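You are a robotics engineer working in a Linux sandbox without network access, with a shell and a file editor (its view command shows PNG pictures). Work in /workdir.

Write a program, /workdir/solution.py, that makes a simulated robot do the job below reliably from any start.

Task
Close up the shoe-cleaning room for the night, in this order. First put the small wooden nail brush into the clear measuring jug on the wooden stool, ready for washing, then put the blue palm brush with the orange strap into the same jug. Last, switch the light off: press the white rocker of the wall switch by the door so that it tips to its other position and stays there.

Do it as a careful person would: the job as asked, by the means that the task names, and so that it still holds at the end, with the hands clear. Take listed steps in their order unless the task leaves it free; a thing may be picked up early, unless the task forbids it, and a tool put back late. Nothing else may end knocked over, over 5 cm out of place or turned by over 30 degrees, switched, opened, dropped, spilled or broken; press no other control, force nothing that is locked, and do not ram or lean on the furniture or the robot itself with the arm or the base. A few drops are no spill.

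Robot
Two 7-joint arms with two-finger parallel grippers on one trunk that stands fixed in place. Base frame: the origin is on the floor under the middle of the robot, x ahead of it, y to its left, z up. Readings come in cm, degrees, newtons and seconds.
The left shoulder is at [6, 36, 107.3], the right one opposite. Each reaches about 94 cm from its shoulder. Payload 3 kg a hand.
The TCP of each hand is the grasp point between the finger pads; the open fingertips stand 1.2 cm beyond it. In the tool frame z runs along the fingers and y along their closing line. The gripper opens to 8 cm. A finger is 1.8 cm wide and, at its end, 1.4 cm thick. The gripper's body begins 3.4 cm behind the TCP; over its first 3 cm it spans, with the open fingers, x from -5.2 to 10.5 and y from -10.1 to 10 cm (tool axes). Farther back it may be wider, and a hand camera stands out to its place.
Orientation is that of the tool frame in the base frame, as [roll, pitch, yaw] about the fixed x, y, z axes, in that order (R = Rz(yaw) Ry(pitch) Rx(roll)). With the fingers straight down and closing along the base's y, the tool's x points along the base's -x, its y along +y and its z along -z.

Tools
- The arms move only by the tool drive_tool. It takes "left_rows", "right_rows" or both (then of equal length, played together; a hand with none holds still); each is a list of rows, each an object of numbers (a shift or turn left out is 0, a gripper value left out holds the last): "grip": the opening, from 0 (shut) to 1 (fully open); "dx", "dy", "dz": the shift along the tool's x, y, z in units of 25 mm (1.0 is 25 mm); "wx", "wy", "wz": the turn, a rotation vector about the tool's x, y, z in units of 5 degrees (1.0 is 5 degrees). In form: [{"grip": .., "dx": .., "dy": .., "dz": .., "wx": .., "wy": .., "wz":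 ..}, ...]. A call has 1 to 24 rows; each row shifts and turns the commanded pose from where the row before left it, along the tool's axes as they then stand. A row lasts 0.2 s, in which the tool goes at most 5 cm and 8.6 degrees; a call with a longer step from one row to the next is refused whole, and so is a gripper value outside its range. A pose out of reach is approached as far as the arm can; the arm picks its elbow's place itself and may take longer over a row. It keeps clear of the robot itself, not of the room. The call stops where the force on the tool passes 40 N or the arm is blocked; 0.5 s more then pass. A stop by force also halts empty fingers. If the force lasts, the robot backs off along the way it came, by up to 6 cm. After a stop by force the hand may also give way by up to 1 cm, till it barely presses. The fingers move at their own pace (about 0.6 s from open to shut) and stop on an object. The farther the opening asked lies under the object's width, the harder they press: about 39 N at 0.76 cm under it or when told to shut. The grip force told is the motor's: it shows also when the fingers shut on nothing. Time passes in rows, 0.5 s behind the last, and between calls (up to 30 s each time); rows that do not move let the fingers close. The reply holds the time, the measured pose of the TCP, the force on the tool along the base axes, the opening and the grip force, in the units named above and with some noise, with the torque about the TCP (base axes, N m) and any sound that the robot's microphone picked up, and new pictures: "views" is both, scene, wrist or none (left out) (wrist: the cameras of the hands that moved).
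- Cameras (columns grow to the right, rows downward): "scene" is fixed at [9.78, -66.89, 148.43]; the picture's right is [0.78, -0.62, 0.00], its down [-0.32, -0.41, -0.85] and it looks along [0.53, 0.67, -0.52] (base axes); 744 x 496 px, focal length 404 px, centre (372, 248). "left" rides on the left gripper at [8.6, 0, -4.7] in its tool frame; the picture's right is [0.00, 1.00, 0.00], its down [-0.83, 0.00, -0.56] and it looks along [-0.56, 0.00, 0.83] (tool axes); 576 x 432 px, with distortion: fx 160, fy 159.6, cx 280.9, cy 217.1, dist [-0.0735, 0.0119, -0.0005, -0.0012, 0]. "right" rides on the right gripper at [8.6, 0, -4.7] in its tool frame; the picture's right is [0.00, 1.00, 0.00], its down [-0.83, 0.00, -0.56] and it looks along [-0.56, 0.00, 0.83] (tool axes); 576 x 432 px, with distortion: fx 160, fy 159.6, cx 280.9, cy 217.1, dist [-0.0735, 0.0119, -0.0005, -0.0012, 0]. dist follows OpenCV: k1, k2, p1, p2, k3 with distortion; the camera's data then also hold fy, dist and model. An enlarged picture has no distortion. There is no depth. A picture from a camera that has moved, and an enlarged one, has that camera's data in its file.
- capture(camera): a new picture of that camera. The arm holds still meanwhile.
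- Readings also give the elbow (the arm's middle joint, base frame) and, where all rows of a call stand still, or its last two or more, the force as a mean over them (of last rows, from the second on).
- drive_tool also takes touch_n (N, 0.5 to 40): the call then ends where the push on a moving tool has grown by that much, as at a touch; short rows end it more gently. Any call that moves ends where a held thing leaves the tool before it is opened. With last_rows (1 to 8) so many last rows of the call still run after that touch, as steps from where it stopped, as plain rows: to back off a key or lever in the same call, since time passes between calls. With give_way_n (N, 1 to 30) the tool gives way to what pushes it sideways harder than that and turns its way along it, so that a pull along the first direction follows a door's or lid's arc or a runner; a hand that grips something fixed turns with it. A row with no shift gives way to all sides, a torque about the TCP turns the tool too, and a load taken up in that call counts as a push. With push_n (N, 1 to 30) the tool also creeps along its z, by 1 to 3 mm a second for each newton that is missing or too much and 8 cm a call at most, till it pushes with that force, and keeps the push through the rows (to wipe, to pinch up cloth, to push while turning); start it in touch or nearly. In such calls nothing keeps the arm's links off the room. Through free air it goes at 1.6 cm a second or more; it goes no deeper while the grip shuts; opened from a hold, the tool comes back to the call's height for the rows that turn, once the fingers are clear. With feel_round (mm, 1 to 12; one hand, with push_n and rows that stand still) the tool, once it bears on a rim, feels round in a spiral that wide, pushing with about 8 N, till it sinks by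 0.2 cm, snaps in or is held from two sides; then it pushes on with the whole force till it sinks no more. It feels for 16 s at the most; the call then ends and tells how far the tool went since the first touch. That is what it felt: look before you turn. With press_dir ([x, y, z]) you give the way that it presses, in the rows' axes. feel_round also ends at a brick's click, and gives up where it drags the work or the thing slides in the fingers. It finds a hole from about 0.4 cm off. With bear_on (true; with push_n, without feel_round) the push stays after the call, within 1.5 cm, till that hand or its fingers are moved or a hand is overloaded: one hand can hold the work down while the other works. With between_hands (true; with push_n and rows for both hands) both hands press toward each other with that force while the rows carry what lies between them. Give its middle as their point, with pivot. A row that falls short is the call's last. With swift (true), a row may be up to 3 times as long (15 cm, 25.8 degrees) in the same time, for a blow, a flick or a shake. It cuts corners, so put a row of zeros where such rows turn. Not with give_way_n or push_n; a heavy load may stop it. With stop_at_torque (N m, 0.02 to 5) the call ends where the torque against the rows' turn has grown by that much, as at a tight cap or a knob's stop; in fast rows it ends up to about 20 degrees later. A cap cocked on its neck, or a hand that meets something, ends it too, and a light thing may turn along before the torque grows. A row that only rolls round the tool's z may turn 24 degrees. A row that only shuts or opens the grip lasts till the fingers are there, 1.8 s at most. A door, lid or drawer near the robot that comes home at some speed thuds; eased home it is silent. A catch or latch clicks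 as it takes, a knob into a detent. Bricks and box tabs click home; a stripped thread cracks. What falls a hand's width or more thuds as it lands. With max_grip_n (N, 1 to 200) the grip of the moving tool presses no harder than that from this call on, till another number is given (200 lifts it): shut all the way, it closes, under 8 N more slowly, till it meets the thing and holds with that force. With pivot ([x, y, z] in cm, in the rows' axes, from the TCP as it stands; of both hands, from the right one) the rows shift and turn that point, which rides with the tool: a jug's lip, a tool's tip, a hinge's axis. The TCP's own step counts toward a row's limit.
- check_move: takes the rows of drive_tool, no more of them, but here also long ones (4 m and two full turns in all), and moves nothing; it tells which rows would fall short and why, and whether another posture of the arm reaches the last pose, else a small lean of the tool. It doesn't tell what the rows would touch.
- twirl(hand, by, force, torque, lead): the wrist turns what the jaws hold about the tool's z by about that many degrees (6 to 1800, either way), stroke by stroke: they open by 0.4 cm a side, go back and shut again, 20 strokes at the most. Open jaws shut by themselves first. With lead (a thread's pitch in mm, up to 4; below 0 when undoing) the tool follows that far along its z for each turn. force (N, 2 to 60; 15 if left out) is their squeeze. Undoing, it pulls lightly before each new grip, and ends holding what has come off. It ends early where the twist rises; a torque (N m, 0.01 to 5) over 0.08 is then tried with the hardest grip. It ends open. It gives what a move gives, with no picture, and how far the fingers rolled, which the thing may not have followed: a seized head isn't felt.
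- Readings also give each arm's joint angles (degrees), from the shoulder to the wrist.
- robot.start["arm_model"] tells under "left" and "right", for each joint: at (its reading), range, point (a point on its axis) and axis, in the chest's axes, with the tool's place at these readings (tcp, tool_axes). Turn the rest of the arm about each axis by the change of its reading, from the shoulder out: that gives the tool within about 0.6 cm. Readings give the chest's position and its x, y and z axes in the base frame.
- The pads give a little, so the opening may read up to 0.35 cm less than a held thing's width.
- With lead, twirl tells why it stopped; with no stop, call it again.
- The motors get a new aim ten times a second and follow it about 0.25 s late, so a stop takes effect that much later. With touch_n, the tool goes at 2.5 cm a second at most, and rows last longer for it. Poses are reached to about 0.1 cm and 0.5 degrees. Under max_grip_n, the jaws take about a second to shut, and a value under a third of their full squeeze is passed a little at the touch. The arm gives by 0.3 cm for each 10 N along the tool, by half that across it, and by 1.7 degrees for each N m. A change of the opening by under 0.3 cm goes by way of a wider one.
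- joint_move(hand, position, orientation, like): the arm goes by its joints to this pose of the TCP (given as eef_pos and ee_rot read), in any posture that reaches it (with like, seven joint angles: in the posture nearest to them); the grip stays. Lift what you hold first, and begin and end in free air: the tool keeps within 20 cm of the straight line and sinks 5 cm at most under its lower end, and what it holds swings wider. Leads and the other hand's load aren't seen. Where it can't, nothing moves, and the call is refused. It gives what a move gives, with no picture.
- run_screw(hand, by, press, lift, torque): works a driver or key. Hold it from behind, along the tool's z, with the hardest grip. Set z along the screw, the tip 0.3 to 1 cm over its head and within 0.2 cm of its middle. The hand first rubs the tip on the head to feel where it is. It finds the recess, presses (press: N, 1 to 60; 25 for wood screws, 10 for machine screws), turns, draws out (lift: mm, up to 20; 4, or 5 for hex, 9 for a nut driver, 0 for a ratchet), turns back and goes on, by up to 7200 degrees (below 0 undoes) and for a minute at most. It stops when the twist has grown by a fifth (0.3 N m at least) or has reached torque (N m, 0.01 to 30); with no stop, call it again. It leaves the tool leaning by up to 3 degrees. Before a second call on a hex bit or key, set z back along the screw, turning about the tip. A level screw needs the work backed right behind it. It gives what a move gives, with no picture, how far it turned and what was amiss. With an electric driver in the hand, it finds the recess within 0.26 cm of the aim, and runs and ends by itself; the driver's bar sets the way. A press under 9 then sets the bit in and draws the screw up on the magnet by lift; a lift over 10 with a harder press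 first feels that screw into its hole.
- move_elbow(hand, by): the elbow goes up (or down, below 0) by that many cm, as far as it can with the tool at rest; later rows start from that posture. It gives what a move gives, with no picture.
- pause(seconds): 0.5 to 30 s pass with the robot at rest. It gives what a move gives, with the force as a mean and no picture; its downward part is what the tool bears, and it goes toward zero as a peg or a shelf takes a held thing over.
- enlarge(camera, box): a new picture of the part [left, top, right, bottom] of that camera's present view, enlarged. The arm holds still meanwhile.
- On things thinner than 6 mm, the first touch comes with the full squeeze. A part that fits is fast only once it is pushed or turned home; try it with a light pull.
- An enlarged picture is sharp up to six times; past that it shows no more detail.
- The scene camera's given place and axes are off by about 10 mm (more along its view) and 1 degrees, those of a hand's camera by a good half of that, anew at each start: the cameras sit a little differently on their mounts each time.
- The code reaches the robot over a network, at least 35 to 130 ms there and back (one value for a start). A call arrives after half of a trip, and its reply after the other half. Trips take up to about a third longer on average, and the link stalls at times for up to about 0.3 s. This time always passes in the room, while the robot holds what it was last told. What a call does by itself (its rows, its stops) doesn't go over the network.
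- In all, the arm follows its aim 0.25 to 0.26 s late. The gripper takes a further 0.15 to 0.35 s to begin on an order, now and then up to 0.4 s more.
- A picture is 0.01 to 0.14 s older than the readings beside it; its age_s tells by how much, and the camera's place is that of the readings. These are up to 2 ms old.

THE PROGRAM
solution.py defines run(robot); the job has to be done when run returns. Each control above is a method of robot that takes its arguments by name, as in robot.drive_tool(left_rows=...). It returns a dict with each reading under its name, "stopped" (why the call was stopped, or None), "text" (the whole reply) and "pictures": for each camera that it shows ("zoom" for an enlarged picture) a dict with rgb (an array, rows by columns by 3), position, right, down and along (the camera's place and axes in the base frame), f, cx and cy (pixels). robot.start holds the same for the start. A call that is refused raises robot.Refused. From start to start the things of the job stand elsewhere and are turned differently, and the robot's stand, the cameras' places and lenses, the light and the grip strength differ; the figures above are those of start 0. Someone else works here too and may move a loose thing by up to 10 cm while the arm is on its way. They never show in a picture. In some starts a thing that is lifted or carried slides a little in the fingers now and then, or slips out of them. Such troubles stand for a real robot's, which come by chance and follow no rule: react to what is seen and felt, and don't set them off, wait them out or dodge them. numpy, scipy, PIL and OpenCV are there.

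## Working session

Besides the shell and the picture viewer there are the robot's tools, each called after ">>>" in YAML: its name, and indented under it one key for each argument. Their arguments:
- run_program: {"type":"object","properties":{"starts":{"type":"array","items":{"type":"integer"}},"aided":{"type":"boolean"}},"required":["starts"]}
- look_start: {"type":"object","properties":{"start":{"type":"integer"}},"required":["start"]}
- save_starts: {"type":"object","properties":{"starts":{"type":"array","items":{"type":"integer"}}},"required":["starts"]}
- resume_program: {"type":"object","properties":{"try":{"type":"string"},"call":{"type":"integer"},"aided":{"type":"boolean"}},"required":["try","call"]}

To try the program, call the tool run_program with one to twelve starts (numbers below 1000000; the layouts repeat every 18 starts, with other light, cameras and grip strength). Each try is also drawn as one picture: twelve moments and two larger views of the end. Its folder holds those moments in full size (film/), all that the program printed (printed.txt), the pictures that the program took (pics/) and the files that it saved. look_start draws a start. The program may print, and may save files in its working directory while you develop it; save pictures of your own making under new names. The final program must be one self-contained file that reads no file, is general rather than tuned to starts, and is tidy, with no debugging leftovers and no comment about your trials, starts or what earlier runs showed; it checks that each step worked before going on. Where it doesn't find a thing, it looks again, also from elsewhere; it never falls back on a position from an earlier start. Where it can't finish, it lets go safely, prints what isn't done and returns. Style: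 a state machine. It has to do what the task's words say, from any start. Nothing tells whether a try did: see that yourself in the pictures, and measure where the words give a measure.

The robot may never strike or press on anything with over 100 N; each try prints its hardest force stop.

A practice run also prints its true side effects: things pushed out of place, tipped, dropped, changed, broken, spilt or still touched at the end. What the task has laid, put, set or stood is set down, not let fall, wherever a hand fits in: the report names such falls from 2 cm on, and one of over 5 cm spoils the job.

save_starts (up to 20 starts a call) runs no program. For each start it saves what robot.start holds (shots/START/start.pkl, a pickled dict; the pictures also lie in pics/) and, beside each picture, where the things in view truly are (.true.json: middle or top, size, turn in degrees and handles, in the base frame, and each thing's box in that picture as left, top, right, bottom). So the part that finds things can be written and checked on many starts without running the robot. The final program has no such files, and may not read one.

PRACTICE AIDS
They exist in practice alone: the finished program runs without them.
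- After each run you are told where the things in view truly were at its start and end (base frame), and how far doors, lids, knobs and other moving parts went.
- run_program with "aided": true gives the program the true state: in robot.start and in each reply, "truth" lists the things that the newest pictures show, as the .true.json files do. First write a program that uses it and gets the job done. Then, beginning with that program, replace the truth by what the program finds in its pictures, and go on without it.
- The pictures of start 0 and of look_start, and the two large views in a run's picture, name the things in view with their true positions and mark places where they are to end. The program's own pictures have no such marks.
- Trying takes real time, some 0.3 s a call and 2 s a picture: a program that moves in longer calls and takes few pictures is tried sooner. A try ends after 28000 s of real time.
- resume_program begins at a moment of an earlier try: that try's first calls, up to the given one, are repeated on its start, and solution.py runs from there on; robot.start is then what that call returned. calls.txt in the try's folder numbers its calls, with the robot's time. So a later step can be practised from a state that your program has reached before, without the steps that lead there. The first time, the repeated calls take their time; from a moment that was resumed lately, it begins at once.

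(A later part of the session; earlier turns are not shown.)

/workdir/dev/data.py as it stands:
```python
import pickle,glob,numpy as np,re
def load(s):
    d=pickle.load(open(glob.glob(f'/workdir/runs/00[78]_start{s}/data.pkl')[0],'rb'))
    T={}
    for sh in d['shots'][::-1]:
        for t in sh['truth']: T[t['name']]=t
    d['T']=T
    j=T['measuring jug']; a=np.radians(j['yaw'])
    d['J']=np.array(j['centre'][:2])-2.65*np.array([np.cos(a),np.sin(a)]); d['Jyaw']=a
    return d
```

View /workdir/pics/m.png

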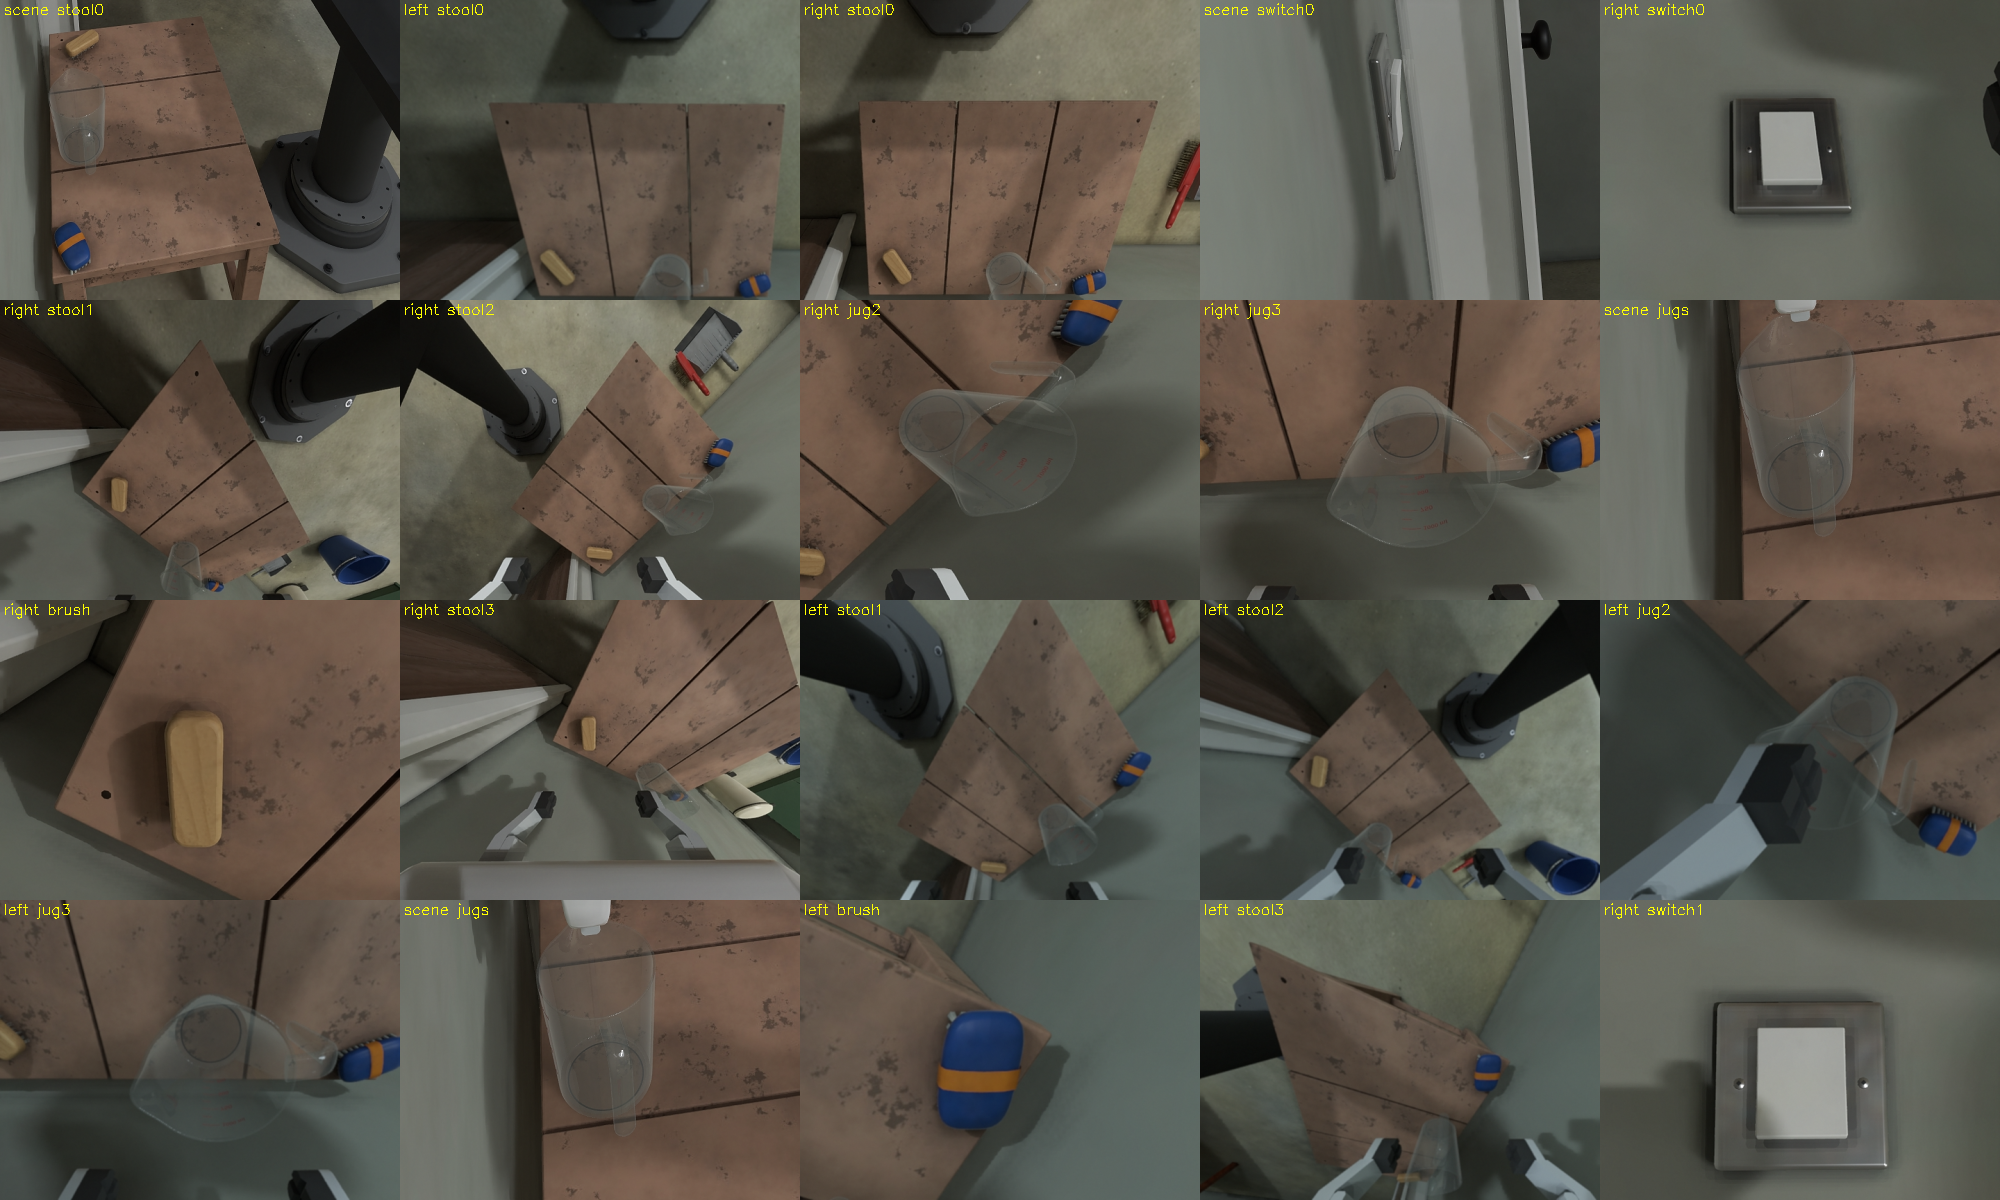

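```bash
cd /workdir; mkdir -p src; cat > src/00_head.py <<'E'
"""Close up the shoe-cleaning room: both brushes into the jug, then the light off.

All lengths are in cm and all angles in radians unless a name says degrees.
Places are in the robot's base frame. A pose is a 4 x 4 matrix.
"""
import itertools

import cv2
import numpy as np
from scipy.optimize import least_squares, minimize
from scipy.spatial.transform import Rotation

HANDS = ("left", "right")
UP = np.array([0.0, 0.0, 1.0])
FINGERS_DOWN = np.diag([-1.0, 1.0, -1.0])


class Trouble(Exception):
    """A step cannot be done as things stand."""


# ---------------------------------------------------------------- geometry

def turn(axis, angle):
    """Rotation matrices about the x, y or z axis."""
    return Rotation.from_rotvec(np.multiply.outer(angle, np.eye(3)["xyz".index(axis)])).as_matrix()


def make_pose(position, axes):
    position, axes = np.asarray(position, float), np.asarray(axes, float)
    pose = np.zeros(np.broadcast_shapes(position.shape[:-1], axes.shape[:-2]) + (4, 4))
    pose[..., :3, :3], pose[..., :3, 3], pose[..., 3, 3] = axes, position, 1.0
    return pose


def shifted(pose, shift):
    """The pose moved by a shift along the base axes."""
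    return make_pose(pose[..., :3, 3] + shift, pose[..., :3, :3])


def place(pose, points):
    """Points of a pose's own frame in the outer frame."""
    return points @ np.swapaxes(pose[..., :3, :3], -1, -2) + pose[..., None, :3, 3]


def unit(vector):
    return vector / np.linalg.norm(vector, axis=-1, keepdims=True)


def gap(a, b):
    """Distance and angle between two poses."""
    return (np.linalg.norm(a[:3, 3] - b[:3, 3]),
            Rotation.from_matrix(a[:3, :3].T @ b[:3, :3]).magnitude())


def between(a, b, step, degrees):
    """Evenly spaced poses after a, up to and including b."""
    distance, angle = gap(a, b)
    count = max(1, int(np.ceil(max(distance / step, np.degrees(angle) / degrees))))
    share = np.arange(1, count + 1)[:, None] / count
    spin = Rotation.from_matrix(a[:3, :3].T @ b[:3, :3]).as_rotvec()
    return make_pose(a[:3, 3] + share * (b[:3, 3] - a[:3, 3]),
                     a[:3, :3] @ Rotation.from_rotvec(share * spin).as_matrix())


def corners(low, high):
    return np.array(list(itertools.product(*zip(low, high))), float)


def box_distance(points, low, high):
    """Signed distance from points to a box along the axes."""
    out = np.maximum(np.asarray(low) - points, points - np.asarray(high))
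    return np.linalg.norm(np.maximum(out, 0), axis=-1) + np.minimum(out.max(axis=-1), 0)


E
cat > src/10_view.py <<'E'
# ---------------------------------------------------------------- pictures

class View:
    """A picture and its camera, with the measured error of the camera's mount taken out."""

    def __init__(self, camera, picture, mount_errors):
        self.camera = camera
        self.rgb = picture["rgb"]
        self.size = np.array(self.rgb.shape[1::-1])
        self.focal = np.array([picture["f"], picture.get("fy", picture["f"])])
        self.centre = np.array([picture["cx"], picture["cy"]]) - 0.5
        self.distortion = picture.get("dist")
        axes = np.stack([picture["right"], picture["down"], picture["along"]], axis=1)
        self.told = make_pose(picture["position"], Rotation.from_matrix(axes).as_matrix())
        self.mount_errors = mount_errors

    def pose(self, error=None):
        error = self.mount_errors[self.camera] if error is None else error
        return self.told @ make_pose(error[:3], Rotation.from_rotvec(error[3:]).as_matrix())

    def project(self, points, pose=None):
        pose = self.pose() if pose is None else pose
        local = (points - pose[:3, 3]) @ pose[:3, :3]
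        flat = local[..., :2] / np.maximum(local[..., 2:], 1e-3)
        if self.distortion is not None:
            k1, k2, p1, p2, k3 = self.distortion
            x, y = np.moveaxis(np.clip(flat, -3, 3), -1, 0)
            r2 = x * x + y * y
            gain = 1 + r2 * (k1 + r2 * (k2 + r2 * k3))
            flat = np.stack([x * gain + 2 * p1 * x * y + p2 * (r2 + 2 * x * x),
                             y * gain + p1 * (r2 + 2 * y * y) + 2 * p2 * x * y], axis=-1)
        return flat * self.focal + self.centre

    def inside(self, pixels, border=0):
        return np.all((pixels >= border) & (pixels <= self.size - 1 - border), axis=-1)

    def on_plane(self, pixels, level, axis=2, error=None):
        """Where the rays of an enlarged picture meet the plane at that level of a base axis."""
        pose = self.pose(error)
        flat = (pixels - self.centre) / self.focal
        rays = np.concatenate([flat, np.ones_like(flat[..., :1])], axis=-1) @ pose[:3, :3].T
        return pose[:3, 3] + rays * ((level - pose[axis, 3]) / rays[..., axis:axis + 1])

    def sample(self, points):
        """The picture's colours at a two-dimensional array of points; black where it ends."""
        pixels = self.project(points).astype(np.float32)
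        return cv2.remap(self.rgb, pixels[..., 0], pixels[..., 1], cv2.INTER_LINEAR)


def level_grid(low, high, height, step):
    x, y = np.meshgrid(np.arange(low[0], high[0], step), np.arange(low[1], high[1], step), indexing="ij")
    return np.stack([x, y, np.full_like(x, height)], axis=-1)


def chroma(rgb, blur=1.0):
    """Red against green and green against blue, as log ratios that shade leaves nearly alone."""
    logs = np.log(cv2.GaussianBlur(rgb.astype(np.float32), (0, 0), blur) + 4.0)
    return logs[..., 0] - logs[..., 1], logs[..., 1] - logs[..., 2]


def disc(radius):
    return cv2.getStructuringElement(cv2.MORPH_ELLIPSE, (2 * radius + 1, 2 * radius + 1))


def blobs(mask):
    """The connected parts of a mask, the largest first."""
    count, labels, stats, _ = cv2.connectedComponentsWithStats(mask.astype(np.uint8))
    for label in sorted(range(1, count), key=lambda k: -stats[k, cv2.CC_STAT_AREA]):
        yield labels == label


E
cat > src/20_stool.py <<'E'
# ---------------------------------------------------------------- the stool and the cameras' mounts

STOOL_HEIGHT = 50.0
ARMS_REACH = ((10.0, -70.0), (100.0, 70.0))
TEXTURE_STEP = 0.1


def stool_coloured(rgb):
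    red, yellow = chroma(rgb)
    return (red > 0.2) & (red < 0.65) & (yellow > 0.0) & (yellow < 0.45) & (rgb[..., 0] > 30)


class Stool:
    """The top of the stool: a level rectangle."""

    def __init__(self, low, high, height):
        self.low, self.high, self.height = np.array(low), np.array(high), height
        self.middle = np.append((self.low + self.high) / 2, height)

    def corners(self, rise=0.0, margin=0.0):
        return corners([*(self.low - margin), self.height], [*(self.high + margin), self.height + rise])

    def holds(self, points, margin=0.0):
        flat = points[..., :2]
        return np.all((flat > self.low - margin) & (flat < self.high + margin), axis=-1)


def find_stool(views, height):
    """The largest patch of a level plane that looks like the stool's wood from every view."""
    step = 0.5
    grid = level_grid(*ARMS_REACH, height, step)
    wood = np.all([stool_coloured(view.sample(grid)) for view in views], axis=0).astype(np.uint8)
    wood = cv2.morphologyEx(wood, cv2.MORPH_CLOSE, disc(3))
    wood = cv2.morphologyEx(wood, cv2.MORPH_OPEN, disc(4))
    patch = next(blobs(wood), None)
    if patch is None or patch.sum() * step ** 2 < 1200:
        return None
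    spans = []
    for axis in (0, 1):
        filled = patch.sum(axis=1 - axis)
        spans.append(np.flatnonzero(filled > 0.4 * filled.max())[[0, -1]])
    low, high = ARMS_REACH[0] + step * np.transpose(spans)
    return Stool(low, high, height)


def wood_texture(view, grid):
    """The grain and flecks of the stool's top as seen from straight above, and where it is seen."""
    rgb = view.sample(grid)
    grey = np.log(rgb[..., :2].astype(np.float32).mean(axis=-1) + 4.0)
    detail = cv2.GaussianBlur(grey, (0, 0), 1.2) - cv2.GaussianBlur(grey, (0, 0), 6.0)
    seen = cv2.morphologyEx(stool_coloured(rgb).astype(np.uint8), cv2.MORPH_CLOSE, disc(8))
    return np.clip(detail, -0.2, 0.2), cv2.erode(seen, disc(14))


def peak_offset(before, at, after):
    return 0.5 * (before - after) / min(before - 2 * at + after, -1e-6)


def match_flecks(first, second, reach):
    """Pairs of array places at which two textures show the same fleck."""
    (base, base_seen), (other, other_seen) = first, second
    half = 18
    pad = half + reach
    base, other = np.pad(base, pad), np.pad(other, pad)
    spots = cv2.goodFeaturesToTrack(first[0], 220, 0.01, 16, mask=base_seen & other_seen, blockSize=13)
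    pairs = []
    for col, row in [] if spots is None else spots[:, 0].astype(int):
        patch = base[row + reach:row + pad + half + 1, col + reach:col + pad + half + 1]
        score = cv2.matchTemplate(other[row:row + 2 * pad + 1, col:col + 2 * pad + 1], patch,
                                  cv2.TM_CCOEFF_NORMED)
        i, j = np.unravel_index(score.argmax(), score.shape)
        if score[i, j] > 0.7 and 0 < i < 2 * reach and 0 < j < 2 * reach:
            pairs.append([[row, col], [row + i - reach + peak_offset(*score[i - 1:i + 2, j]),
                                       col + j - reach + peak_offset(*score[i, j - 1:j + 2])]])
    return np.reshape(pairs, (-1, 2, 2))


def calibrate(views, stool, mount_errors):
    """Fit the cameras' mounts and the stool's height so that all views agree on its top.

    Returns the typical disagreement that is left.
    """
    cameras = sorted(mount_errors)
    spread = np.tile([0.6, 0.6, 0.6, 0.012, 0.012, 0.012], len(cameras))
    for reach in (45, 8):
        grid = level_grid(stool.low, stool.high, stool.height, TEXTURE_STEP)
        textures = [wood_texture(view, grid) for view in views]
        links = []
        for view, texture in zip(views[1:], textures[1:]):
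            pairs = match_flecks(textures[0], texture, reach)
            if len(pairs) >= 12:
                points = grid[0, 0] + TEXTURE_STEP * np.pad(pairs, [(0, 0), (0, 0), (0, 1)])
                links.append((view, views[0].project(points[:, 0]), view.project(points[:, 1])))
        if not links:
            return np.inf

        def misses(values):
            errors = dict(zip(cameras, values[:-1].reshape(-1, 6)))
            return np.concatenate([
                views[0].on_plane(here, values[-1], error=errors[views[0].camera])
                - view.on_plane(there, values[-1], error=errors[view.camera])
                for view, here, there in links])[:, :2]

        def residuals(values):
            return np.concatenate([misses(values).ravel(), 0.03 * values[:-1] / spread,
                                   [0.03 * (values[-1] - STOOL_HEIGHT)]])

        values = np.append([mount_errors[camera] for camera in cameras], stool.height)
        for loss, scale in (("soft_l1", 0.2), ("cauchy", 0.06)):
            values = least_squares(residuals, values, loss=loss, f_scale=scale,
                                   x_scale=np.append(spread, 1.0), max_nfev=40).x
        mount_errors.update(zip(cameras, values[:-1].reshape(-1, 6)))
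        stool.height = stool.middle[2] = values[-1]
    return np.median(np.linalg.norm(misses(values), axis=1))


E
cat > dev/lib.py <<'E'
import glob
exec(compile(''.join(open(f).read() for f in sorted(glob.glob('/workdir/src/*.py'))),'/workdir/solution_dev.py','exec'))
open('/workdir/solution_dev.py','w').write(''.join(open(f).read() for f in sorted(glob.glob('/workdir/src/*.py'))))
E
cat > dev/t_cal.py <<'E'
import sys,time; sys.path.insert(0,'dev')
from lib import *; from data import *
np.set_printoptions(precision=2,suppress=True,linewidth=200)
out={}
for s in range(18,36):
    d=load(s); me={c:np.zeros(6) for c in ('left','right','scene')}
    t0=time.time()
    st=find_stool([View(c,d['start']['pictures'][c],me) for c in HANDS],STOOL_HEIGHT)
    c=np.array(d['T']['brown wooden stool']['centre'][:2])
    e=np.r_[st.low-(c-[22,30.75]),st.high-(c+[22,30.75])]
    V=[View(x['cam'],x['pic'],me) for x in d['shots'] if x['tag'] in('stool0','stool1','stool2')]
    V=[V[2],V[1],V[0]]+V[3:]
    r=calibrate(V,st,me)
    f=lambda v:np.r_[v[:3],np.degrees(v[3:])]
    print(s,e,'h %.2f res %.3f t %.1f'%(st.height,r,time.time()-t0),f(me['left']),f(me['right']),f(me['scene']))
    out[s]=(me,st.low,st.high,st.height)
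pickle.dump(out,open('dev/cal.pkl','wb'))
E
python3 dev/t_cal.py
```

```text
18 [  5.3    2.05  -2.7  -10.95] h 49.91 res 0.038 t 1.6 [ 0.28 -0.04 -0.41 -0.18 -0.26  0.38] [-0.12  0.36 -0.1   0.41 -0.62  0.07] [-0.16  0.34  2.67  0.88 -0.44  0.27]
19 [ 4.    1.65 -2.5  -5.35] h 49.74 res 0.021 t 2.1 [-0.26  0.29  0.81 -0.44 -0.67 -0.12] [-0.21  0.28 -0.66  0.12  0.08  0.47] [-0.76 -0.49  0.56 -0.03 -0.46 -0.85]
20 [ 0.9  -0.05 -2.1  -1.05] h 50.07 res 0.031 t 1.6 [-0.35  0.48  1.71 -0.02 -0.24  0.48] [ 0.29  0.41 -0.32  0.25  0.   -0.59] [ 0.5   0.56  2.06  0.24 -1.07  0.6 ]
21 [ 2.    0.55 -1.   -1.45] h 50.16 res 0.030 t 1.4 [-0.39  0.   -0.81  0.    0.12 -0.03] [-0.02 -0.53 -0.59  0.48  0.25  0.43] [ 0.8  -0.38 -0.21  0.55  0.27  0.31]Traceback (most recent call last):
  File "/workdir/dev/t_cal.py", line 10, in <module>
    e=np.r_[st.low-(c-[22,30.75]),st.high-(c+[22,30.75])]
            ^^^^^^
AttributeError: 'NoneType' object has no attribute 'low'
```

```bash
cd /workdir; cat > dev/t_col.py <<'E'
import sys,time; sys.path.insert(0,'dev')
from lib import *; from data import *
np.set_printoptions(precision=2,suppress=True,linewidth=200)
A=[]
for s in range(18,36):
    d=load(s); me={c:np.zeros(6) for c in ('left','right','scene')}
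    c=np.array(d['T']['brown wooden stool']['centre'][:2]); sw=np.array(d['T']['light switch rocker']['centre'])
    for x in d['shots'][:3]:
        v=View(x['cam'],x['pic'],me)
        def col(g,v=v):
            rgb=v.sample(g); ok=v.inside(v.project(g)); r,y=chroma(rgb); 
            return [np.median(r[ok]),np.median(y[ok]),np.median(rgb[...,1][ok])] if ok.any() else [np.nan]*3
        g=level_grid(c-[19,27],c+[19,27],50,.5); r,y=chroma(v.sample(g)); ok=v.inside(v.project(g))
        row=col(g)+list(np.percentile(r[ok],[5,95]))+list(np.percentile(y[ok],[5,95]))
        p=np.array(d['T']['nail brush']['centre']); row+=col(level_grid(p-.8,p+.8,53.4,.2))
        v0=View(x['cam'],d['start']['pictures'][x['cam']],me)
        row+=col(level_grid([35,45],[60,60],0,1),v0)
        W=np.stack(np.meshgrid([sw[0]+1.4],np.arange(0,30,1.),np.arange(70,100,1.),indexing='ij'),-1)[0]
        row+=col(W,v0)
        A.append(row)
A=np.array(A)
print('stool r y g | r5 r95 y5 y95 | nail r y g | floor | wall')
for q in (0,10,50,90,100): print(q,np.nanpercentile(A,q,axis=0))
print(np.nanpercentile(A[:,7:9]-A[:,:2],[0,10,50,90,100],axis=0).T)
print(np.nanpercentile(A[:,:2]-A[:,13:15],[0,10,50,90,100],axis=0).T)
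E
python3 dev/t_col.py
```

```text
stool r y g | r5 r95 y5 y95 | nail r y g | floor | wall
0 [ 0.15  0.15 60.    0.03  0.16  0.05  0.16  0.14  0.13 50.5  -0.05  0.14 59.   -0.11  0.05 47.  ]
10 [ 0.19  0.16 66.    0.05  0.21  0.09  0.19  0.19  0.34 63.4   0.02  0.15 65.3  -0.06  0.08 63.3 ]
50 [ 0.22  0.19 77.    0.1   0.24  0.12  0.21  0.22  0.39 97.75  0.11  0.18 82.   -0.03  0.1  77.5 ]
90 [  0.25   0.21  81.     0.15   0.27   0.15   0.26   0.25   0.42 110.     0.21   0.23 100.     0.     0.13  93.  ]
100 [  0.28   0.23  92.     0.18   0.3    0.17   0.32   0.29   0.46 131.     0.25   0.25 114.     0.03   0.15 104.  ]
[[-0.03 -0.01  0.    0.01  0.04]
 [-0.02  0.16  0.21  0.22  0.24]]
[[0.23 0.24 0.25 0.26 0.26]
 [0.06 0.07 0.08 0.09 0.1 ]]
```

```bash
cd /workdir; cat > dev/t_col2.py <<'E'
import sys,time; sys.path.insert(0,'dev')
from lib import *; from data import *
rows=[]
for s in (18,22,27):
    d=load(s); me={c:np.zeros(6) for c in ('left','right','scene')}
    row=[]
    for rgb in (d['start']['pictures']['left']['rgb'],d['shots'][0]['pic']['rgb'],d['shots'][2]['pic']['rgb']):
        r,y=chroma(rgb)
        row+= [cv2.resize(rgb,(320,240)),cv2.resize(cv2.applyColorMap(np.clip((r+.15)/.6*255,0,255).astype(np.uint8),cv2.COLORMAP_TURBO)[...,::-1],(320,240))]
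    rows.append(np.hstack(row))
cv2.imwrite('pics/m.png',np.vstack(rows)[...,::-1])
E
python3 dev/t_col2.py
```

```text
(no output)
```

View /workdir/pics/m.png

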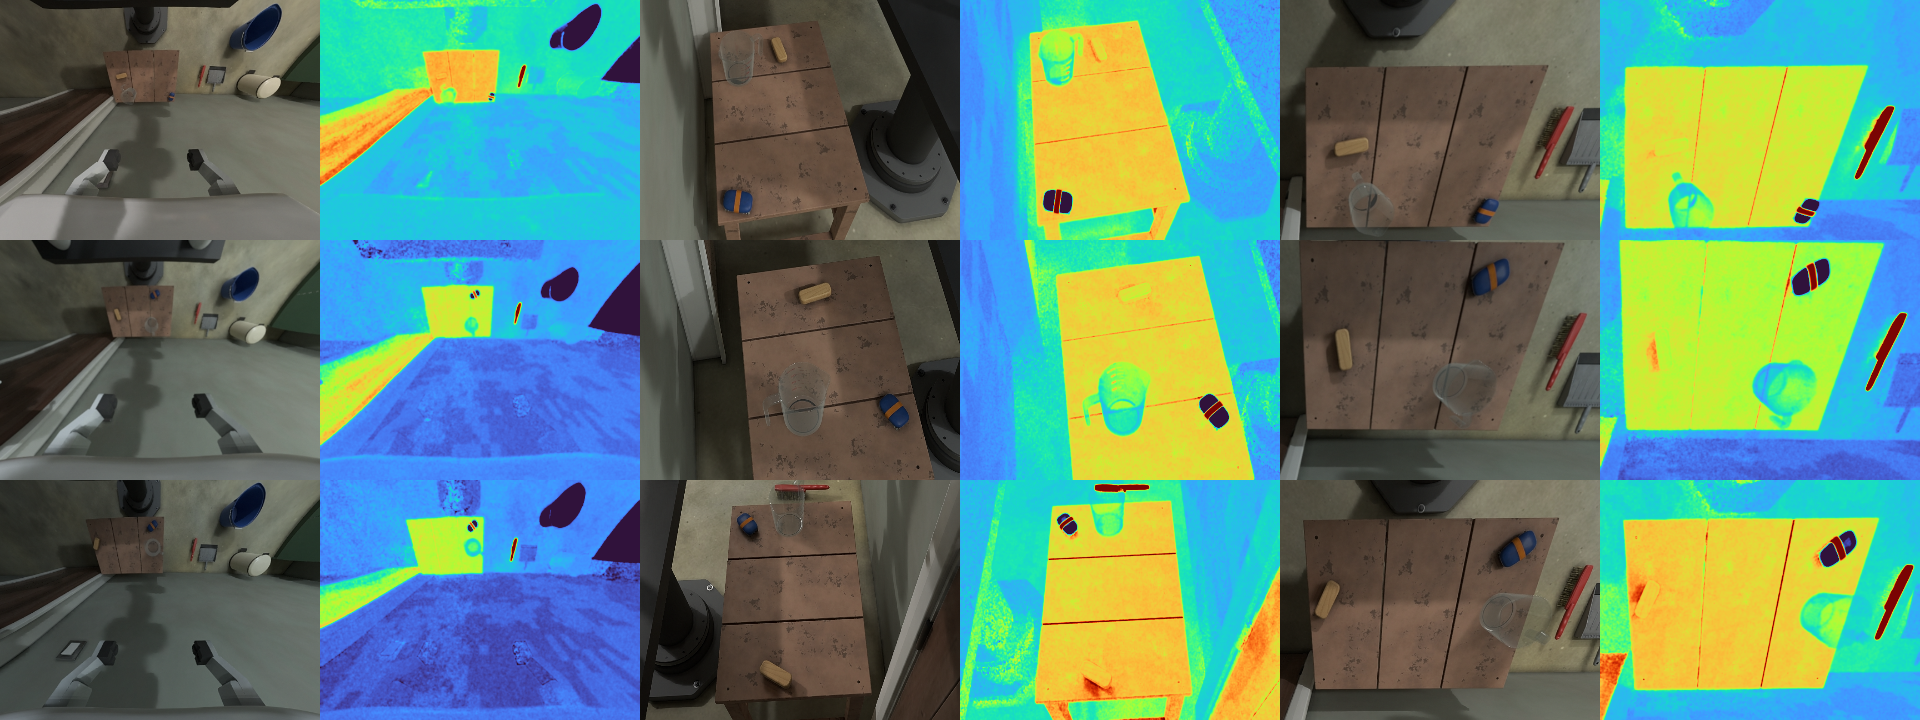

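```bash
cd /workdir; python3 - <<'E'
import re
s=open('src/10_view.py').read()
s=s.replace('''class View:
    """A picture and its camera, with the measured error of the camera's mount taken out."""

    def __init__(self, camera, picture, mount_errors):
''','''class Camera:
    """What has been measured about one camera."""

    def __init__(self):
        self.mount_error = np.zeros(6)  # shift and rotation vector, in the camera's axes
        self.tint = np.zeros(2)  # the chroma in which it shows the stool's wood


class View:
    """A picture, with the measured errors of its camera taken out."""

    def __init__(self, camera, picture):
''').replace('''        self.mount_errors = mount_errors
''','').replace('self.mount_errors[self.camera]','self.camera.mount_error')
s=s.replace('''

def level_grid''','''
    def hues(self, rgb=None, blur=1.0):
        """How much redder and yellower than the stool's wood each pixel is."""
        red, yellow = chroma(self.rgb if rgb is None else rgb, blur)
        return red - self.camera.tint[0], yellow - self.camera.tint[1]


def level_grid''')
open('src/10_view.py','w').write(s)
s=open('src/20_stool.py').read()
s=s.replace('''def stool_coloured(rgb):
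    red, yellow = chroma(rgb)
    return (red > 0.2) & (red < 0.65) & (yellow > 0.0) & (yellow < 0.45) & (rgb[..., 0] > 30)


''','')
s=s.replace('''    wood = np.all([stool_coloured(view.sample(grid)) for view in views], axis=0).astype(np.uint8)
    wood = cv2.morphologyEx(wood, cv2.MORPH_CLOSE, disc(3))
''','''    wood = np.all([chroma(view.sample(grid))[0] > np.median(chroma(view.rgb)[0]) + 0.11 for view in views], axis=0)
    wood = cv2.morphologyEx(wood.astype(np.uint8), cv2.MORPH_CLOSE, disc(3))
''').replace("that looks like the stool's wood from every view","that is redder than the room from every view")
s=s.replace('''def wood_texture''','''def measure_tint(view, stool):
    grid = level_grid(stool.low + 3, stool.high - 3, stool.height, 0.25)
    red, yellow = chroma(view.sample(grid))
    seen = view.inside(view.project(grid), 2)
    if seen.any():
        wood = seen & (red > np.percentile(red[seen], 85) - 0.06)
        view.camera.tint = np.array([np.median(red[wood]), np.median(yellow[wood])])


def wood_texture''')
s=s.replace('''    seen = cv2.morphologyEx(stool_coloured(rgb).astype(np.uint8), cv2.MORPH_CLOSE, disc(8))
''','''    red, yellow = view.hues(rgb, 2.0)
    seen = (np.abs(red) < 0.06) & (np.abs(yellow) < 0.09) & view.inside(view.project(grid))
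    seen = cv2.morphologyEx(seen.astype(np.uint8), cv2.MORPH_CLOSE, disc(8))
''')
s=s.replace('def calibrate(views, stool, mount_errors)','def calibrate(views, stool)').replace('cameras = sorted(mount_errors)','cameras = list(dict.fromkeys(view.camera for view in views))')
s=s.replace('[mount_errors[camera] for camera in cameras]','[camera.mount_error for camera in cameras]').replace('''        mount_errors.update(zip(cameras, values[:-1].reshape(-1, 6)))
''','''        for camera, error in zip(cameras, values[:-1].reshape(-1, 6)):
            camera.mount_error = error
''')
open('src/20_stool.py','w').write(s)
E
cat > dev/t_cal.py <<'E'
import sys,time; sys.path.insert(0,'dev')
from lib import *; from data import *
np.set_printoptions(precision=2,suppress=True,linewidth=200)
out={}
for s in range(18,36):
    d=load(s); C={c:Camera() for c in ('left','right','scene')}
    t0=time.time()
    st=find_stool([View(C[c],d['start']['pictures'][c]) for c in HANDS],STOOL_HEIGHT)
    c=np.array(d['T']['brown wooden stool']['centre'][:2])
    V=[View(C[x['cam']],x['pic']) for x in d['shots'] if x['tag'] in('stool0','stool1','stool2')]
    for v in V[:3]: measure_tint(v,st)
    V=[V[2],V[1],V[0]]+V[3:]
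    r=calibrate(V,st)
    st2=find_stool([View(C[c],d['start']['pictures'][c]) for c in HANDS],st.height)
    e=np.r_[st2.low-(c-[22,30.75]),st2.high-(c+[22,30.75])]
    f=lambda v:np.r_[v.mount_error[:3],np.degrees(v.mount_error[3:])]
    # compare with calibration using the close views too
    C2={k:Camera() for k in C}
    for k in C: C2[k].tint=C[k].tint; C2[k].mount_error=C[k].mount_error.copy()
    V=[View(C2[x['cam']],x['pic']) for x in d['shots'] if x['tag'] in('stool0','stool1','stool2','stool3','brush','jug3')]
    V=[V[2],V[1],V[0]]+V[3:]
    h=st.height; r2=calibrate(V,st)
    print(s,e,'h %.2f %.2f res %.3f %.3f'%(h,st.height,r,r2),f(C['left'])-f(C2['left']),f(C['right'])-f(C2['right']),f(C2['right']))
    out[s]=({k:(v.mount_error,v.tint) for k,v in C2.items()},st2.low,st2.high,st.height)
pickle.dump(out,open('dev/cal.pkl','wb'))
E
python3 dev/t_cal.py
```

```text
18 [ 0.3  -0.95 -0.2   0.05] h 49.90 49.93 res 0.028 0.032 [-0.01 -0.01  0.02 -0.    0.    0.02] [0.   0.02 0.06 0.03 0.   0.01] [-0.07  0.36 -0.19  0.4  -0.68  0.08]
19 [ 0.5  -0.85  0.   -0.35] h 49.75 49.83 res 0.020 0.028 [ 0.06 -0.    0.04  0.   -0.05  0.05] [ 0.02  0.02  0.07  0.06 -0.03  0.04] [-0.22  0.27 -0.75  0.07  0.08  0.46]
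20 [  0.4  -37.05   0.4   -0.05] h 50.06 50.03 res 0.033 0.041 [-0.01  0.02 -0.06 -0.01  0.02 -0.02] [ 0.02 -0.02 -0.02 -0.03 -0.01 -0.02] [ 0.28  0.44 -0.3   0.29 -0.01 -0.54]
21 [ 0.5  -0.45 -0.5  -0.45] h 50.16 50.09 res 0.030 0.035 [ 0.04 -0.01 -0.05 -0.03 -0.05  0.05] [ 0.03  0.   -0.07  0.   -0.04  0.05] [-0.04 -0.53 -0.53  0.48  0.28  0.39]
22 [ 0.1  -1.05  0.1  -0.05] h 50.19 50.14 res 0.030 0.039 [ 0.01  0.   -0.03 -0.07 -0.07  0.2 ] [ 0.11  0.03 -0.01  0.05 -0.13  0.17] [ 0.69  0.24 -0.93  0.17  0.19 -0.42]
23 [  0.2  -32.05   0.7   -0.55] h 50.16 50.06 res 0.019 0.039 [-0.03 -0.04 -0.1  -0.08 -0.02  0.09] [ 0.04  0.03 -0.08  0.01 -0.06  0.08] [ 0.37 -0.26 -0.95  0.   -0.15  0.38]
24 [ 0.2  -0.55  0.2  -0.05] h 50.15 50.01 res 0.023 0.042 [ 0.   -0.03 -0.18 -0.1  -0.03  0.06] [-0.01  0.   -0.14 -0.04 -0.02  0.06] [-0.69 -0.09 -0.09  0.25 -0.54  0.11]
25 [ 0.5  -0.95  0.    0.05] h 50.13 50.02 res 0.020 0.043 [-0.06 -0.03 -0.09 -0.04  0.05 -0.05] [-0.07  0.01 -0.02 -0.03  0.07 -0.07] [-0.17 -0.58 -0.15 -0.36  0.22  0.22]
26 [  0.6  -37.05   0.6   -0.55] h 49.99 49.99 res 0.027 0.033 [ 0.04 -0.02 -0.01 -0.05 -0.1   0.16] [ 0.07  0.06 -0.01  0.08 -0.12  0.14] [-0.22 -0.24 -0.25 -0.    0.2  -0.61]
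27 [ 0.5  -1.05  0.   -0.55] h 50.19 50.15 res 0.036 0.044 [-0.05  0.05  0.02  0.06  0.07 -0.11] [ 0.01 -0.12 -0.   -0.1   0.03 -0.1 ] [-0.26 -0.24 -0.37  0.19 -0.36  0.41]
28 [ 0.5  -0.95  0.   -0.45] h 49.76 49.81 res 0.032 0.039 [-0.07  0.09  0.02  0.09  0.16 -0.25] [-0.06 -0.12  0.02 -0.14  0.14 -0.22] [ 0.19  0.84  0.6   0.13 -0.21  0.61]
29 [ 0.7  -0.45 -0.3  -0.45] h 50.11 50.05 res 0.021 0.033 [-0.02 -0.04 -0.09 -0.05  0.02 -0.01] [-0.03  0.02 -0.06 -0.02  0.03  0.  ] [-0.29 -0.07 -0.41  0.4  -0.52 -0.25]
30 [ 0.5  -0.05  1.   -0.55] h 49.87 49.95 res 0.021 0.037 [ 0.01  0.01  0.07  0.03  0.02 -0.02] [-0.02 -0.    0.03  0.    0.02 -0.02] [ 0.03  0.45 -0.79  0.13  0.02 -0.25]
31 [ 0.6  -0.05  0.6  -0.55] h 49.92 49.92 res 0.024 0.030 [ 0.   -0.01 -0.01  0.    0.02 -0.04] [-0.04 -0.    0.03 -0.    0.05 -0.02] [-0.37 -0.04  0.15 -0.27 -0.49  0.59]
32 [ 0.5  -0.25  0.   -0.25] h 49.88 49.97 res 0.029 0.035 [-0.1   0.03  0.07  0.07  0.16 -0.15] [-0.11 -0.04  0.13 -0.04  0.15 -0.15] [-0.29 -0.18  0.09 -0.1   0.57  0.13]
33 [  0.4  -37.05   0.4   -0.55] h 50.13 50.13 res 0.023 0.029 [ 0.06 -0.01 -0.02 -0.03 -0.08  0.08] [ 0.05  0.01 -0.04  0.02 -0.07  0.09] [ 0.07  0.18 -0.89 -0.12  0.08  0.65]
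34 [  0.4  -37.05   0.4   -0.05] h 50.20 50.12 res 0.019 0.032 [-0.09 -0.   -0.11 -0.01  0.11 -0.16] [-0.08 -0.04 -0.11 -0.09  0.1  -0.16] [-0.22 -0.38 -1.41 -0.13  0.97  0.32]
35 [ 0.3  -0.55  0.3  -0.55] h 50.10 50.09 res 0.019 0.026 [-0.01  0.   -0.   -0.02 -0.02  0.05] [ 0.06  0.02  0.01  0.02 -0.05  0.04] [-0.21  0.27 -0.37 -0.07 -0.04  0.14]
```

```bash
cd /workdir; python3 - <<'E'
s=open('src/20_stool.py').read()
a=s.index("    wood = cv2.morphologyEx(wood, cv2.MORPH_OPEN, disc(4))"); b=s.index("def measure_tint")
s=s[:a]+'''    depth = cv2.distanceTransform(np.pad(wood, 1), cv2.DIST_L2, 3)[1:-1, 1:-1]
    seed = np.unravel_index(depth.argmax(), depth.shape)
    spans = [(max(0, k - 20), k + 20) for k in seed]
    for axis in (0, 1, 0, 1, 0):
        filled = np.moveaxis(wood, axis, 0)[:, slice(*spans[1 - axis])].mean(axis=1)
        gaps = np.concatenate([[-1], np.flatnonzero(filled < 0.5), [len(filled)]])
        spans[axis] = (gaps[gaps < seed[axis]].max() + 1, gaps[gaps > seed[axis]].min())
    low, high = ARMS_REACH[0] + step * (np.transpose(spans) - 0.5)
    return Stool(low, high, height) if np.all(high - low > 30) else None


'''+s[b:]
open('src/20_stool.py','w').write(s)
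E
python3 dev/t_cal.py | cut -c1-60
cat >> dev/data.py <<'E'
def calibrated(s):
    import lib
    d=load(s); me,lo,hi,h=pickle.load(open('/workdir/dev/cal.pkl','rb'))[s]
    C={}
    for k,(e,t) in me.items():
        C[k]=lib.Camera(); C[k].mount_error=e; C[k].tint=t
    d['C']=C; d['stool']=lib.Stool(lo,hi,h)
    for x in d['shots']: x['view']=lib.View(C[x['cam']],x['pic'])
    return d
def views(d,*tags,cam=None): return [x['view'] for x in d['shots'] if x['tag'] in tags and cam in(None,x['cam'])]
E
cat > dev/t_jugov.py <<'E'
import sys,time; sys.path.insert(0,'dev')
from lib import *; from data import *
ims=[]
for s,tag,k in ((29,'jugs',0),(22,'jug3',0),(24,'jug2',0)):
    d=calibrated(s); v=views(d,tag)[k]
    r,y=v.hues()
    a=np.linspace(0,2*np.pi,48); P=[]
    for rad,z in ((5,0),(6,14.5),(4.2,0)):
        P.append(np.c_[rad*np.cos(a),rad*np.sin(a),z+0*a])
    P.append(np.array([[10.7,0,z] for z in np.arange(2,13,1.)]+[[x,0,12.5] for x in np.arange(6,11.4,1)]+[[-6.6,0,14.5],[-7,0,14.5]]))
    P=place(make_pose([*d['J'],50],turn('z',d['Jyaw'])),np.vstack(P))
    A=np.clip((v.rgb.astype(float)-30)*2.2,0,255).astype(np.uint8); B=np.repeat(np.clip((r+.22)/.27*255,0,255).astype(np.uint8)[...,None],3,2)
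    for u in v.project(P): cv2.circle(B,tuple(np.round(u*16).astype(int)),20,(255,0,0),-1,cv2.LINE_AA,4)
    ims.append(np.vstack([cv2.resize(i,(int(i.shape[1]*480/i.shape[0]),480)) for i in (A,B)]))
cv2.imwrite('pics/m.png',np.hstack(ims)[...,::-1])
E
python3 dev/t_jugov.py
```

```text
18 [ 0.05 -1.2   0.05  0.3 ] h 49.90 49.93 res 0.028 0.033 [
19 [ 0.25 -0.6  -0.25 -0.1 ] h 49.74 49.83 res 0.019 0.027 [
20 [ 0.15 -2.3   0.15  0.2 ] h 50.06 50.03 res 0.034 0.042 [
21 [ 0.25 -0.7  -0.25 -0.2 ] h 50.15 50.09 res 0.031 0.035 [
22 [ 0.35 -0.8   0.35  0.2 ] h 50.19 50.13 res 0.029 0.039 [
23 [-0.05 -0.3  -0.05 -0.3 ] h 50.16 50.06 res 0.019 0.037 [
24 [ 0.45 -0.8   0.45  0.2 ] h 50.16 50.01 res 0.025 0.042 [
25 [ 0.25 -1.2   0.25  0.3 ] h 50.13 50.03 res 0.021 0.043 [
26 [ 0.35 -1.3  -0.15 -0.3 ] h 49.98 49.99 res 0.028 0.033 [
27 [ 0.25 -0.8   0.25 -0.3 ] h 50.19 50.15 res 0.036 0.042 [
28 [ 0.25 -1.2   0.25 -0.2 ] h 49.76 49.82 res 0.032 0.041 [
29 [ 0.45 -0.7  -0.05 -0.2 ] h 50.10 50.05 res 0.021 0.034 [
30 [ 0.25 -0.3   0.75 -0.3 ] h 49.88 49.96 res 0.021 0.037 [
31 [ 0.35 -0.3   0.35 -0.3 ] h 49.91 49.92 res 0.026 0.031 [
32 [ 0.25 -0.5   0.25  0.  ] h 49.88 49.97 res 0.026 0.034 [
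33 [ 0.15 -1.3   0.65 -0.3 ] h 50.13 50.12 res 0.023 0.028 [
34 [ 0.15 -1.3  -0.35  0.2 ] h 50.19 50.12 res 0.019 0.030 [
35 [ 0.05 -0.8   0.55 -0.3 ] h 50.10 50.08 res 0.019 0.027 [
```

View /workdir/pics/m.png

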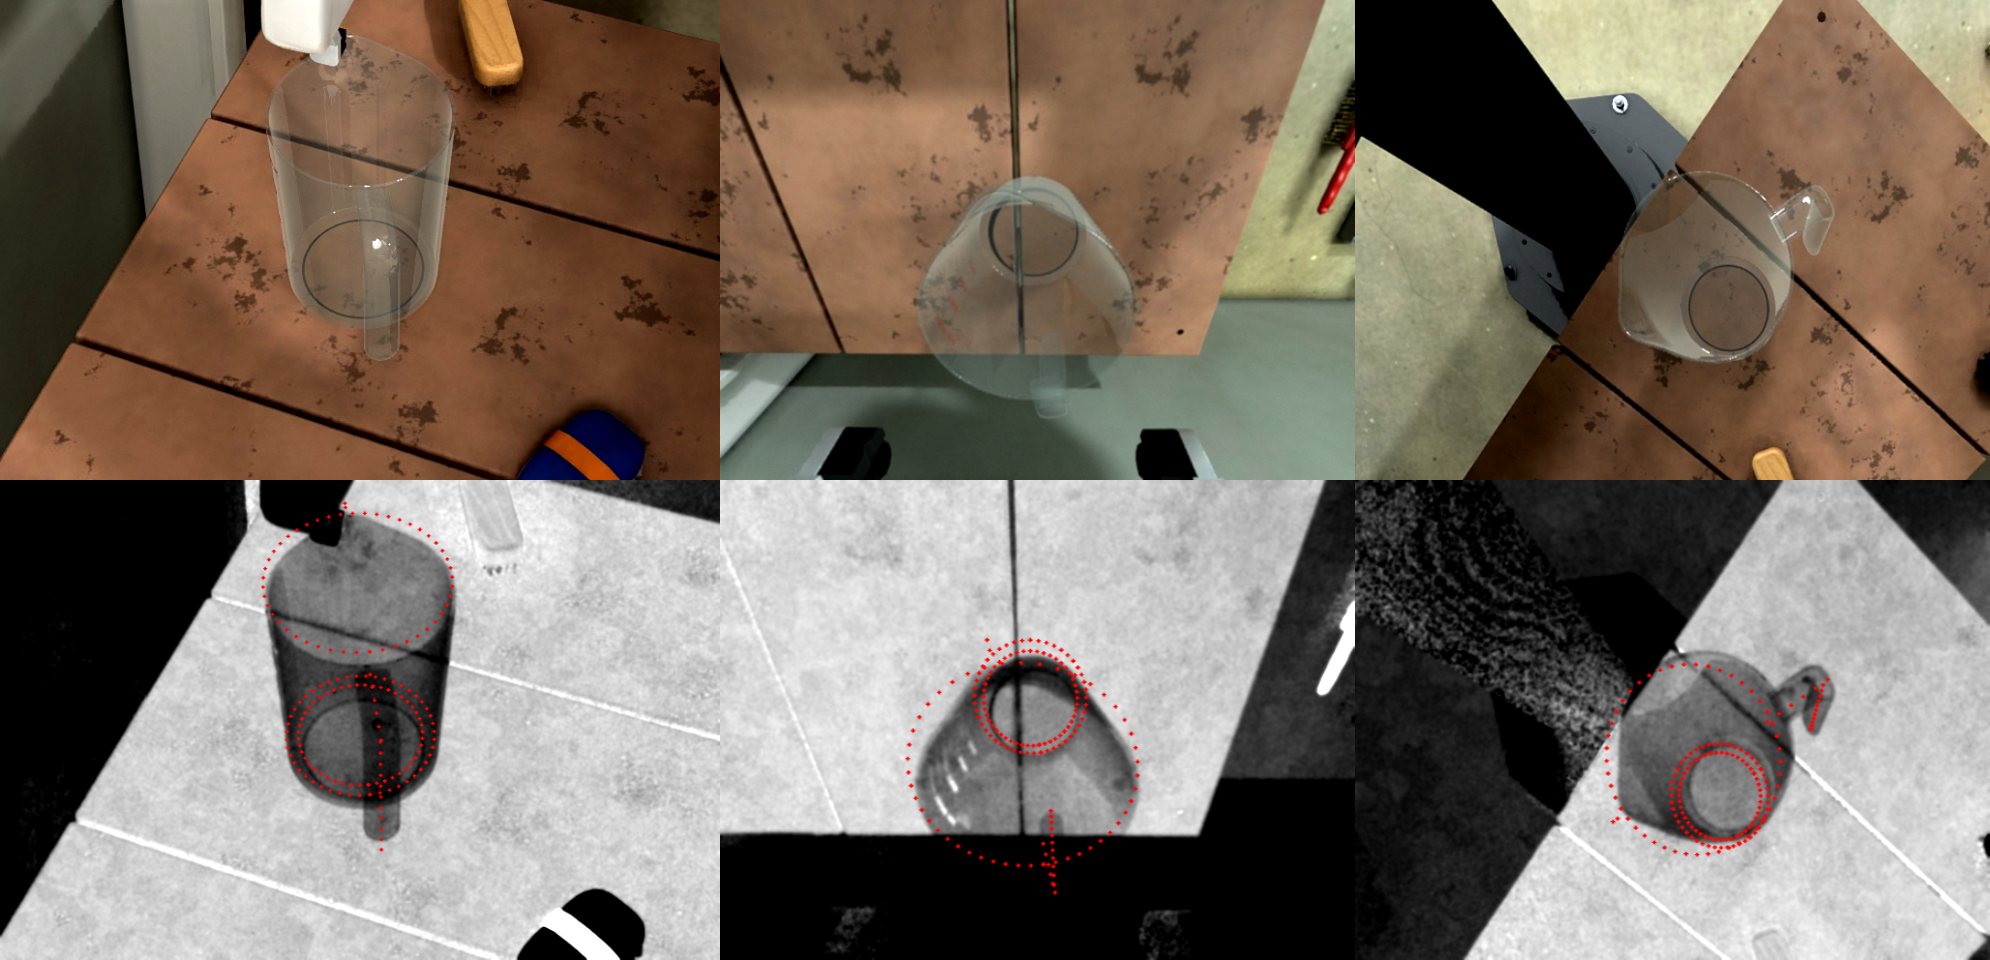

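```bash
cd /workdir; cat > dev/t_jugavg.py <<'E'
import sys,time; sys.path.insert(0,'dev')
from lib import *; from data import *
st=0.04; acc={}
U,V=np.meshgrid(np.arange(-8,13,st),np.arange(-8,8,st))
planes={'z0':np.stack([U,V,0*U+.2],-1),'z14.0':np.stack([U,V,0*U+14.],-1),'z14.5':np.stack([U,V,0*U+14.5],-1),'side':np.stack([U,0*U,7.5-V],-1)}
for s in range(18,36):
    d=calibrated(s); j=d['T']['measuring jug']; a=d['Jyaw']
    P=make_pose([*(np.array(j['centre'][:2])-2.0*np.array([np.cos(a),np.sin(a)])),d['stool'].height],turn('z',a))
    for v in views(d,'jugs','jug2','jug3','stool1'):
        r,y=v.hues(blur=.8); r=np.clip(r,-.2,.02)
        for k,g in planes.items():
            W=place(P,g); uv=v.project(W).astype(np.float32)
            ray=unit(P[:3,3]+[0,0,7]-v.pose()[:3,3])
            if k=='side' and abs(ray@P[:3,1])<.35: continue
            bg=d['stool'].holds(v.on_plane(uv,50),-1)&v.inside(uv,3)
            im=cv2.remap(r,uv[...,0],uv[...,1],cv2.INTER_LINEAR); im=cv2.GaussianBlur(im,(0,0),1)
            G=np.hypot(*np.gradient(im))
            A=acc.setdefault(k,[0,0]); A[0]=A[0]+np.minimum(G,.008)*bg; A[1]=A[1]+bg
ims=[]
for k,(a,n) in acc.items():
    im=a/(n+1); im=np.repeat(np.clip((im-.0008)/.004*255,0,255).astype(np.uint8)[...,None],3,2)
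    for g in range(-8,13,2):
        cv2.line(im,(int((g+8)/st),0),(int((g+8)/st),999),(0,110,0)); cv2.putText(im,str(g),(int((g+8)/st),10),0,.4,(255,255,0))
    for g in range(-8,8,2):
        yy=int((g+8)/st) if k!='side' else int((g+7.5)/st)
        cv2.line(im,(0,yy),(999,yy),(0,110,0)); cv2.putText(im,str(g if k!='side' else 8-g),(0,yy),0,.4,(255,255,0))
    cv2.putText(im,k,(440,390),0,.6,(255,255,0)); ims.append(im)
cv2.imwrite('pics/m.png',np.vstack([np.hstack(ims[:2]),np.hstack(ims[2:])])[...,::-1])
for k in ('z0','z14.0','z14.5'):
    a,n=acc[k]; im=(a/(n+1)).astype(np.float32); rr=np.arange(3.5,7.9,.02); out=[]
    for th in range(0,360,15):
        t=np.radians(th+np.arange(-3,4))[:,None]; p=cv2.remap(im,((rr*np.cos(t)+8)/st).astype(np.float32),((rr*np.sin(t)+8)/st).astype(np.float32),cv2.INTER_LINEAR).mean(0)
        m=rr>4.5; out.append(round(rr[m][p[m].argmax()],2))
    print(k,[float(o) for o in out])
E
python3 dev/t_jugavg.py
```

```text
z0 [5.46, 5.6, 5.5, 5.38, 5.28, 5.06, 5.08, 4.78, 4.8, 4.6, 4.52, 4.5, 4.56, 4.58, 4.62, 4.68, 4.72, 4.92, 4.96, 5.08, 5.28, 5.36, 5.36, 5.54]
z14.0 [5.84, 6.64, 6.64, 6.46, 6.32, 6.18, 6.06, 5.92, 5.68, 5.6, 5.68, 6.2, 6.64, 6.1, 5.7, 5.68, 5.8, 5.98, 6.08, 6.1, 6.3, 6.46, 6.52, 6.64]
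z14.5 [6.52, 6.52, 6.46, 6.26, 6.24, 6.0, 5.92, 5.78, 5.68, 5.56, 5.58, 6.06, 6.64, 6.02, 5.48, 5.5, 5.54, 5.66, 5.8, 6.06, 6.06, 6.24, 6.4, 6.48]
```

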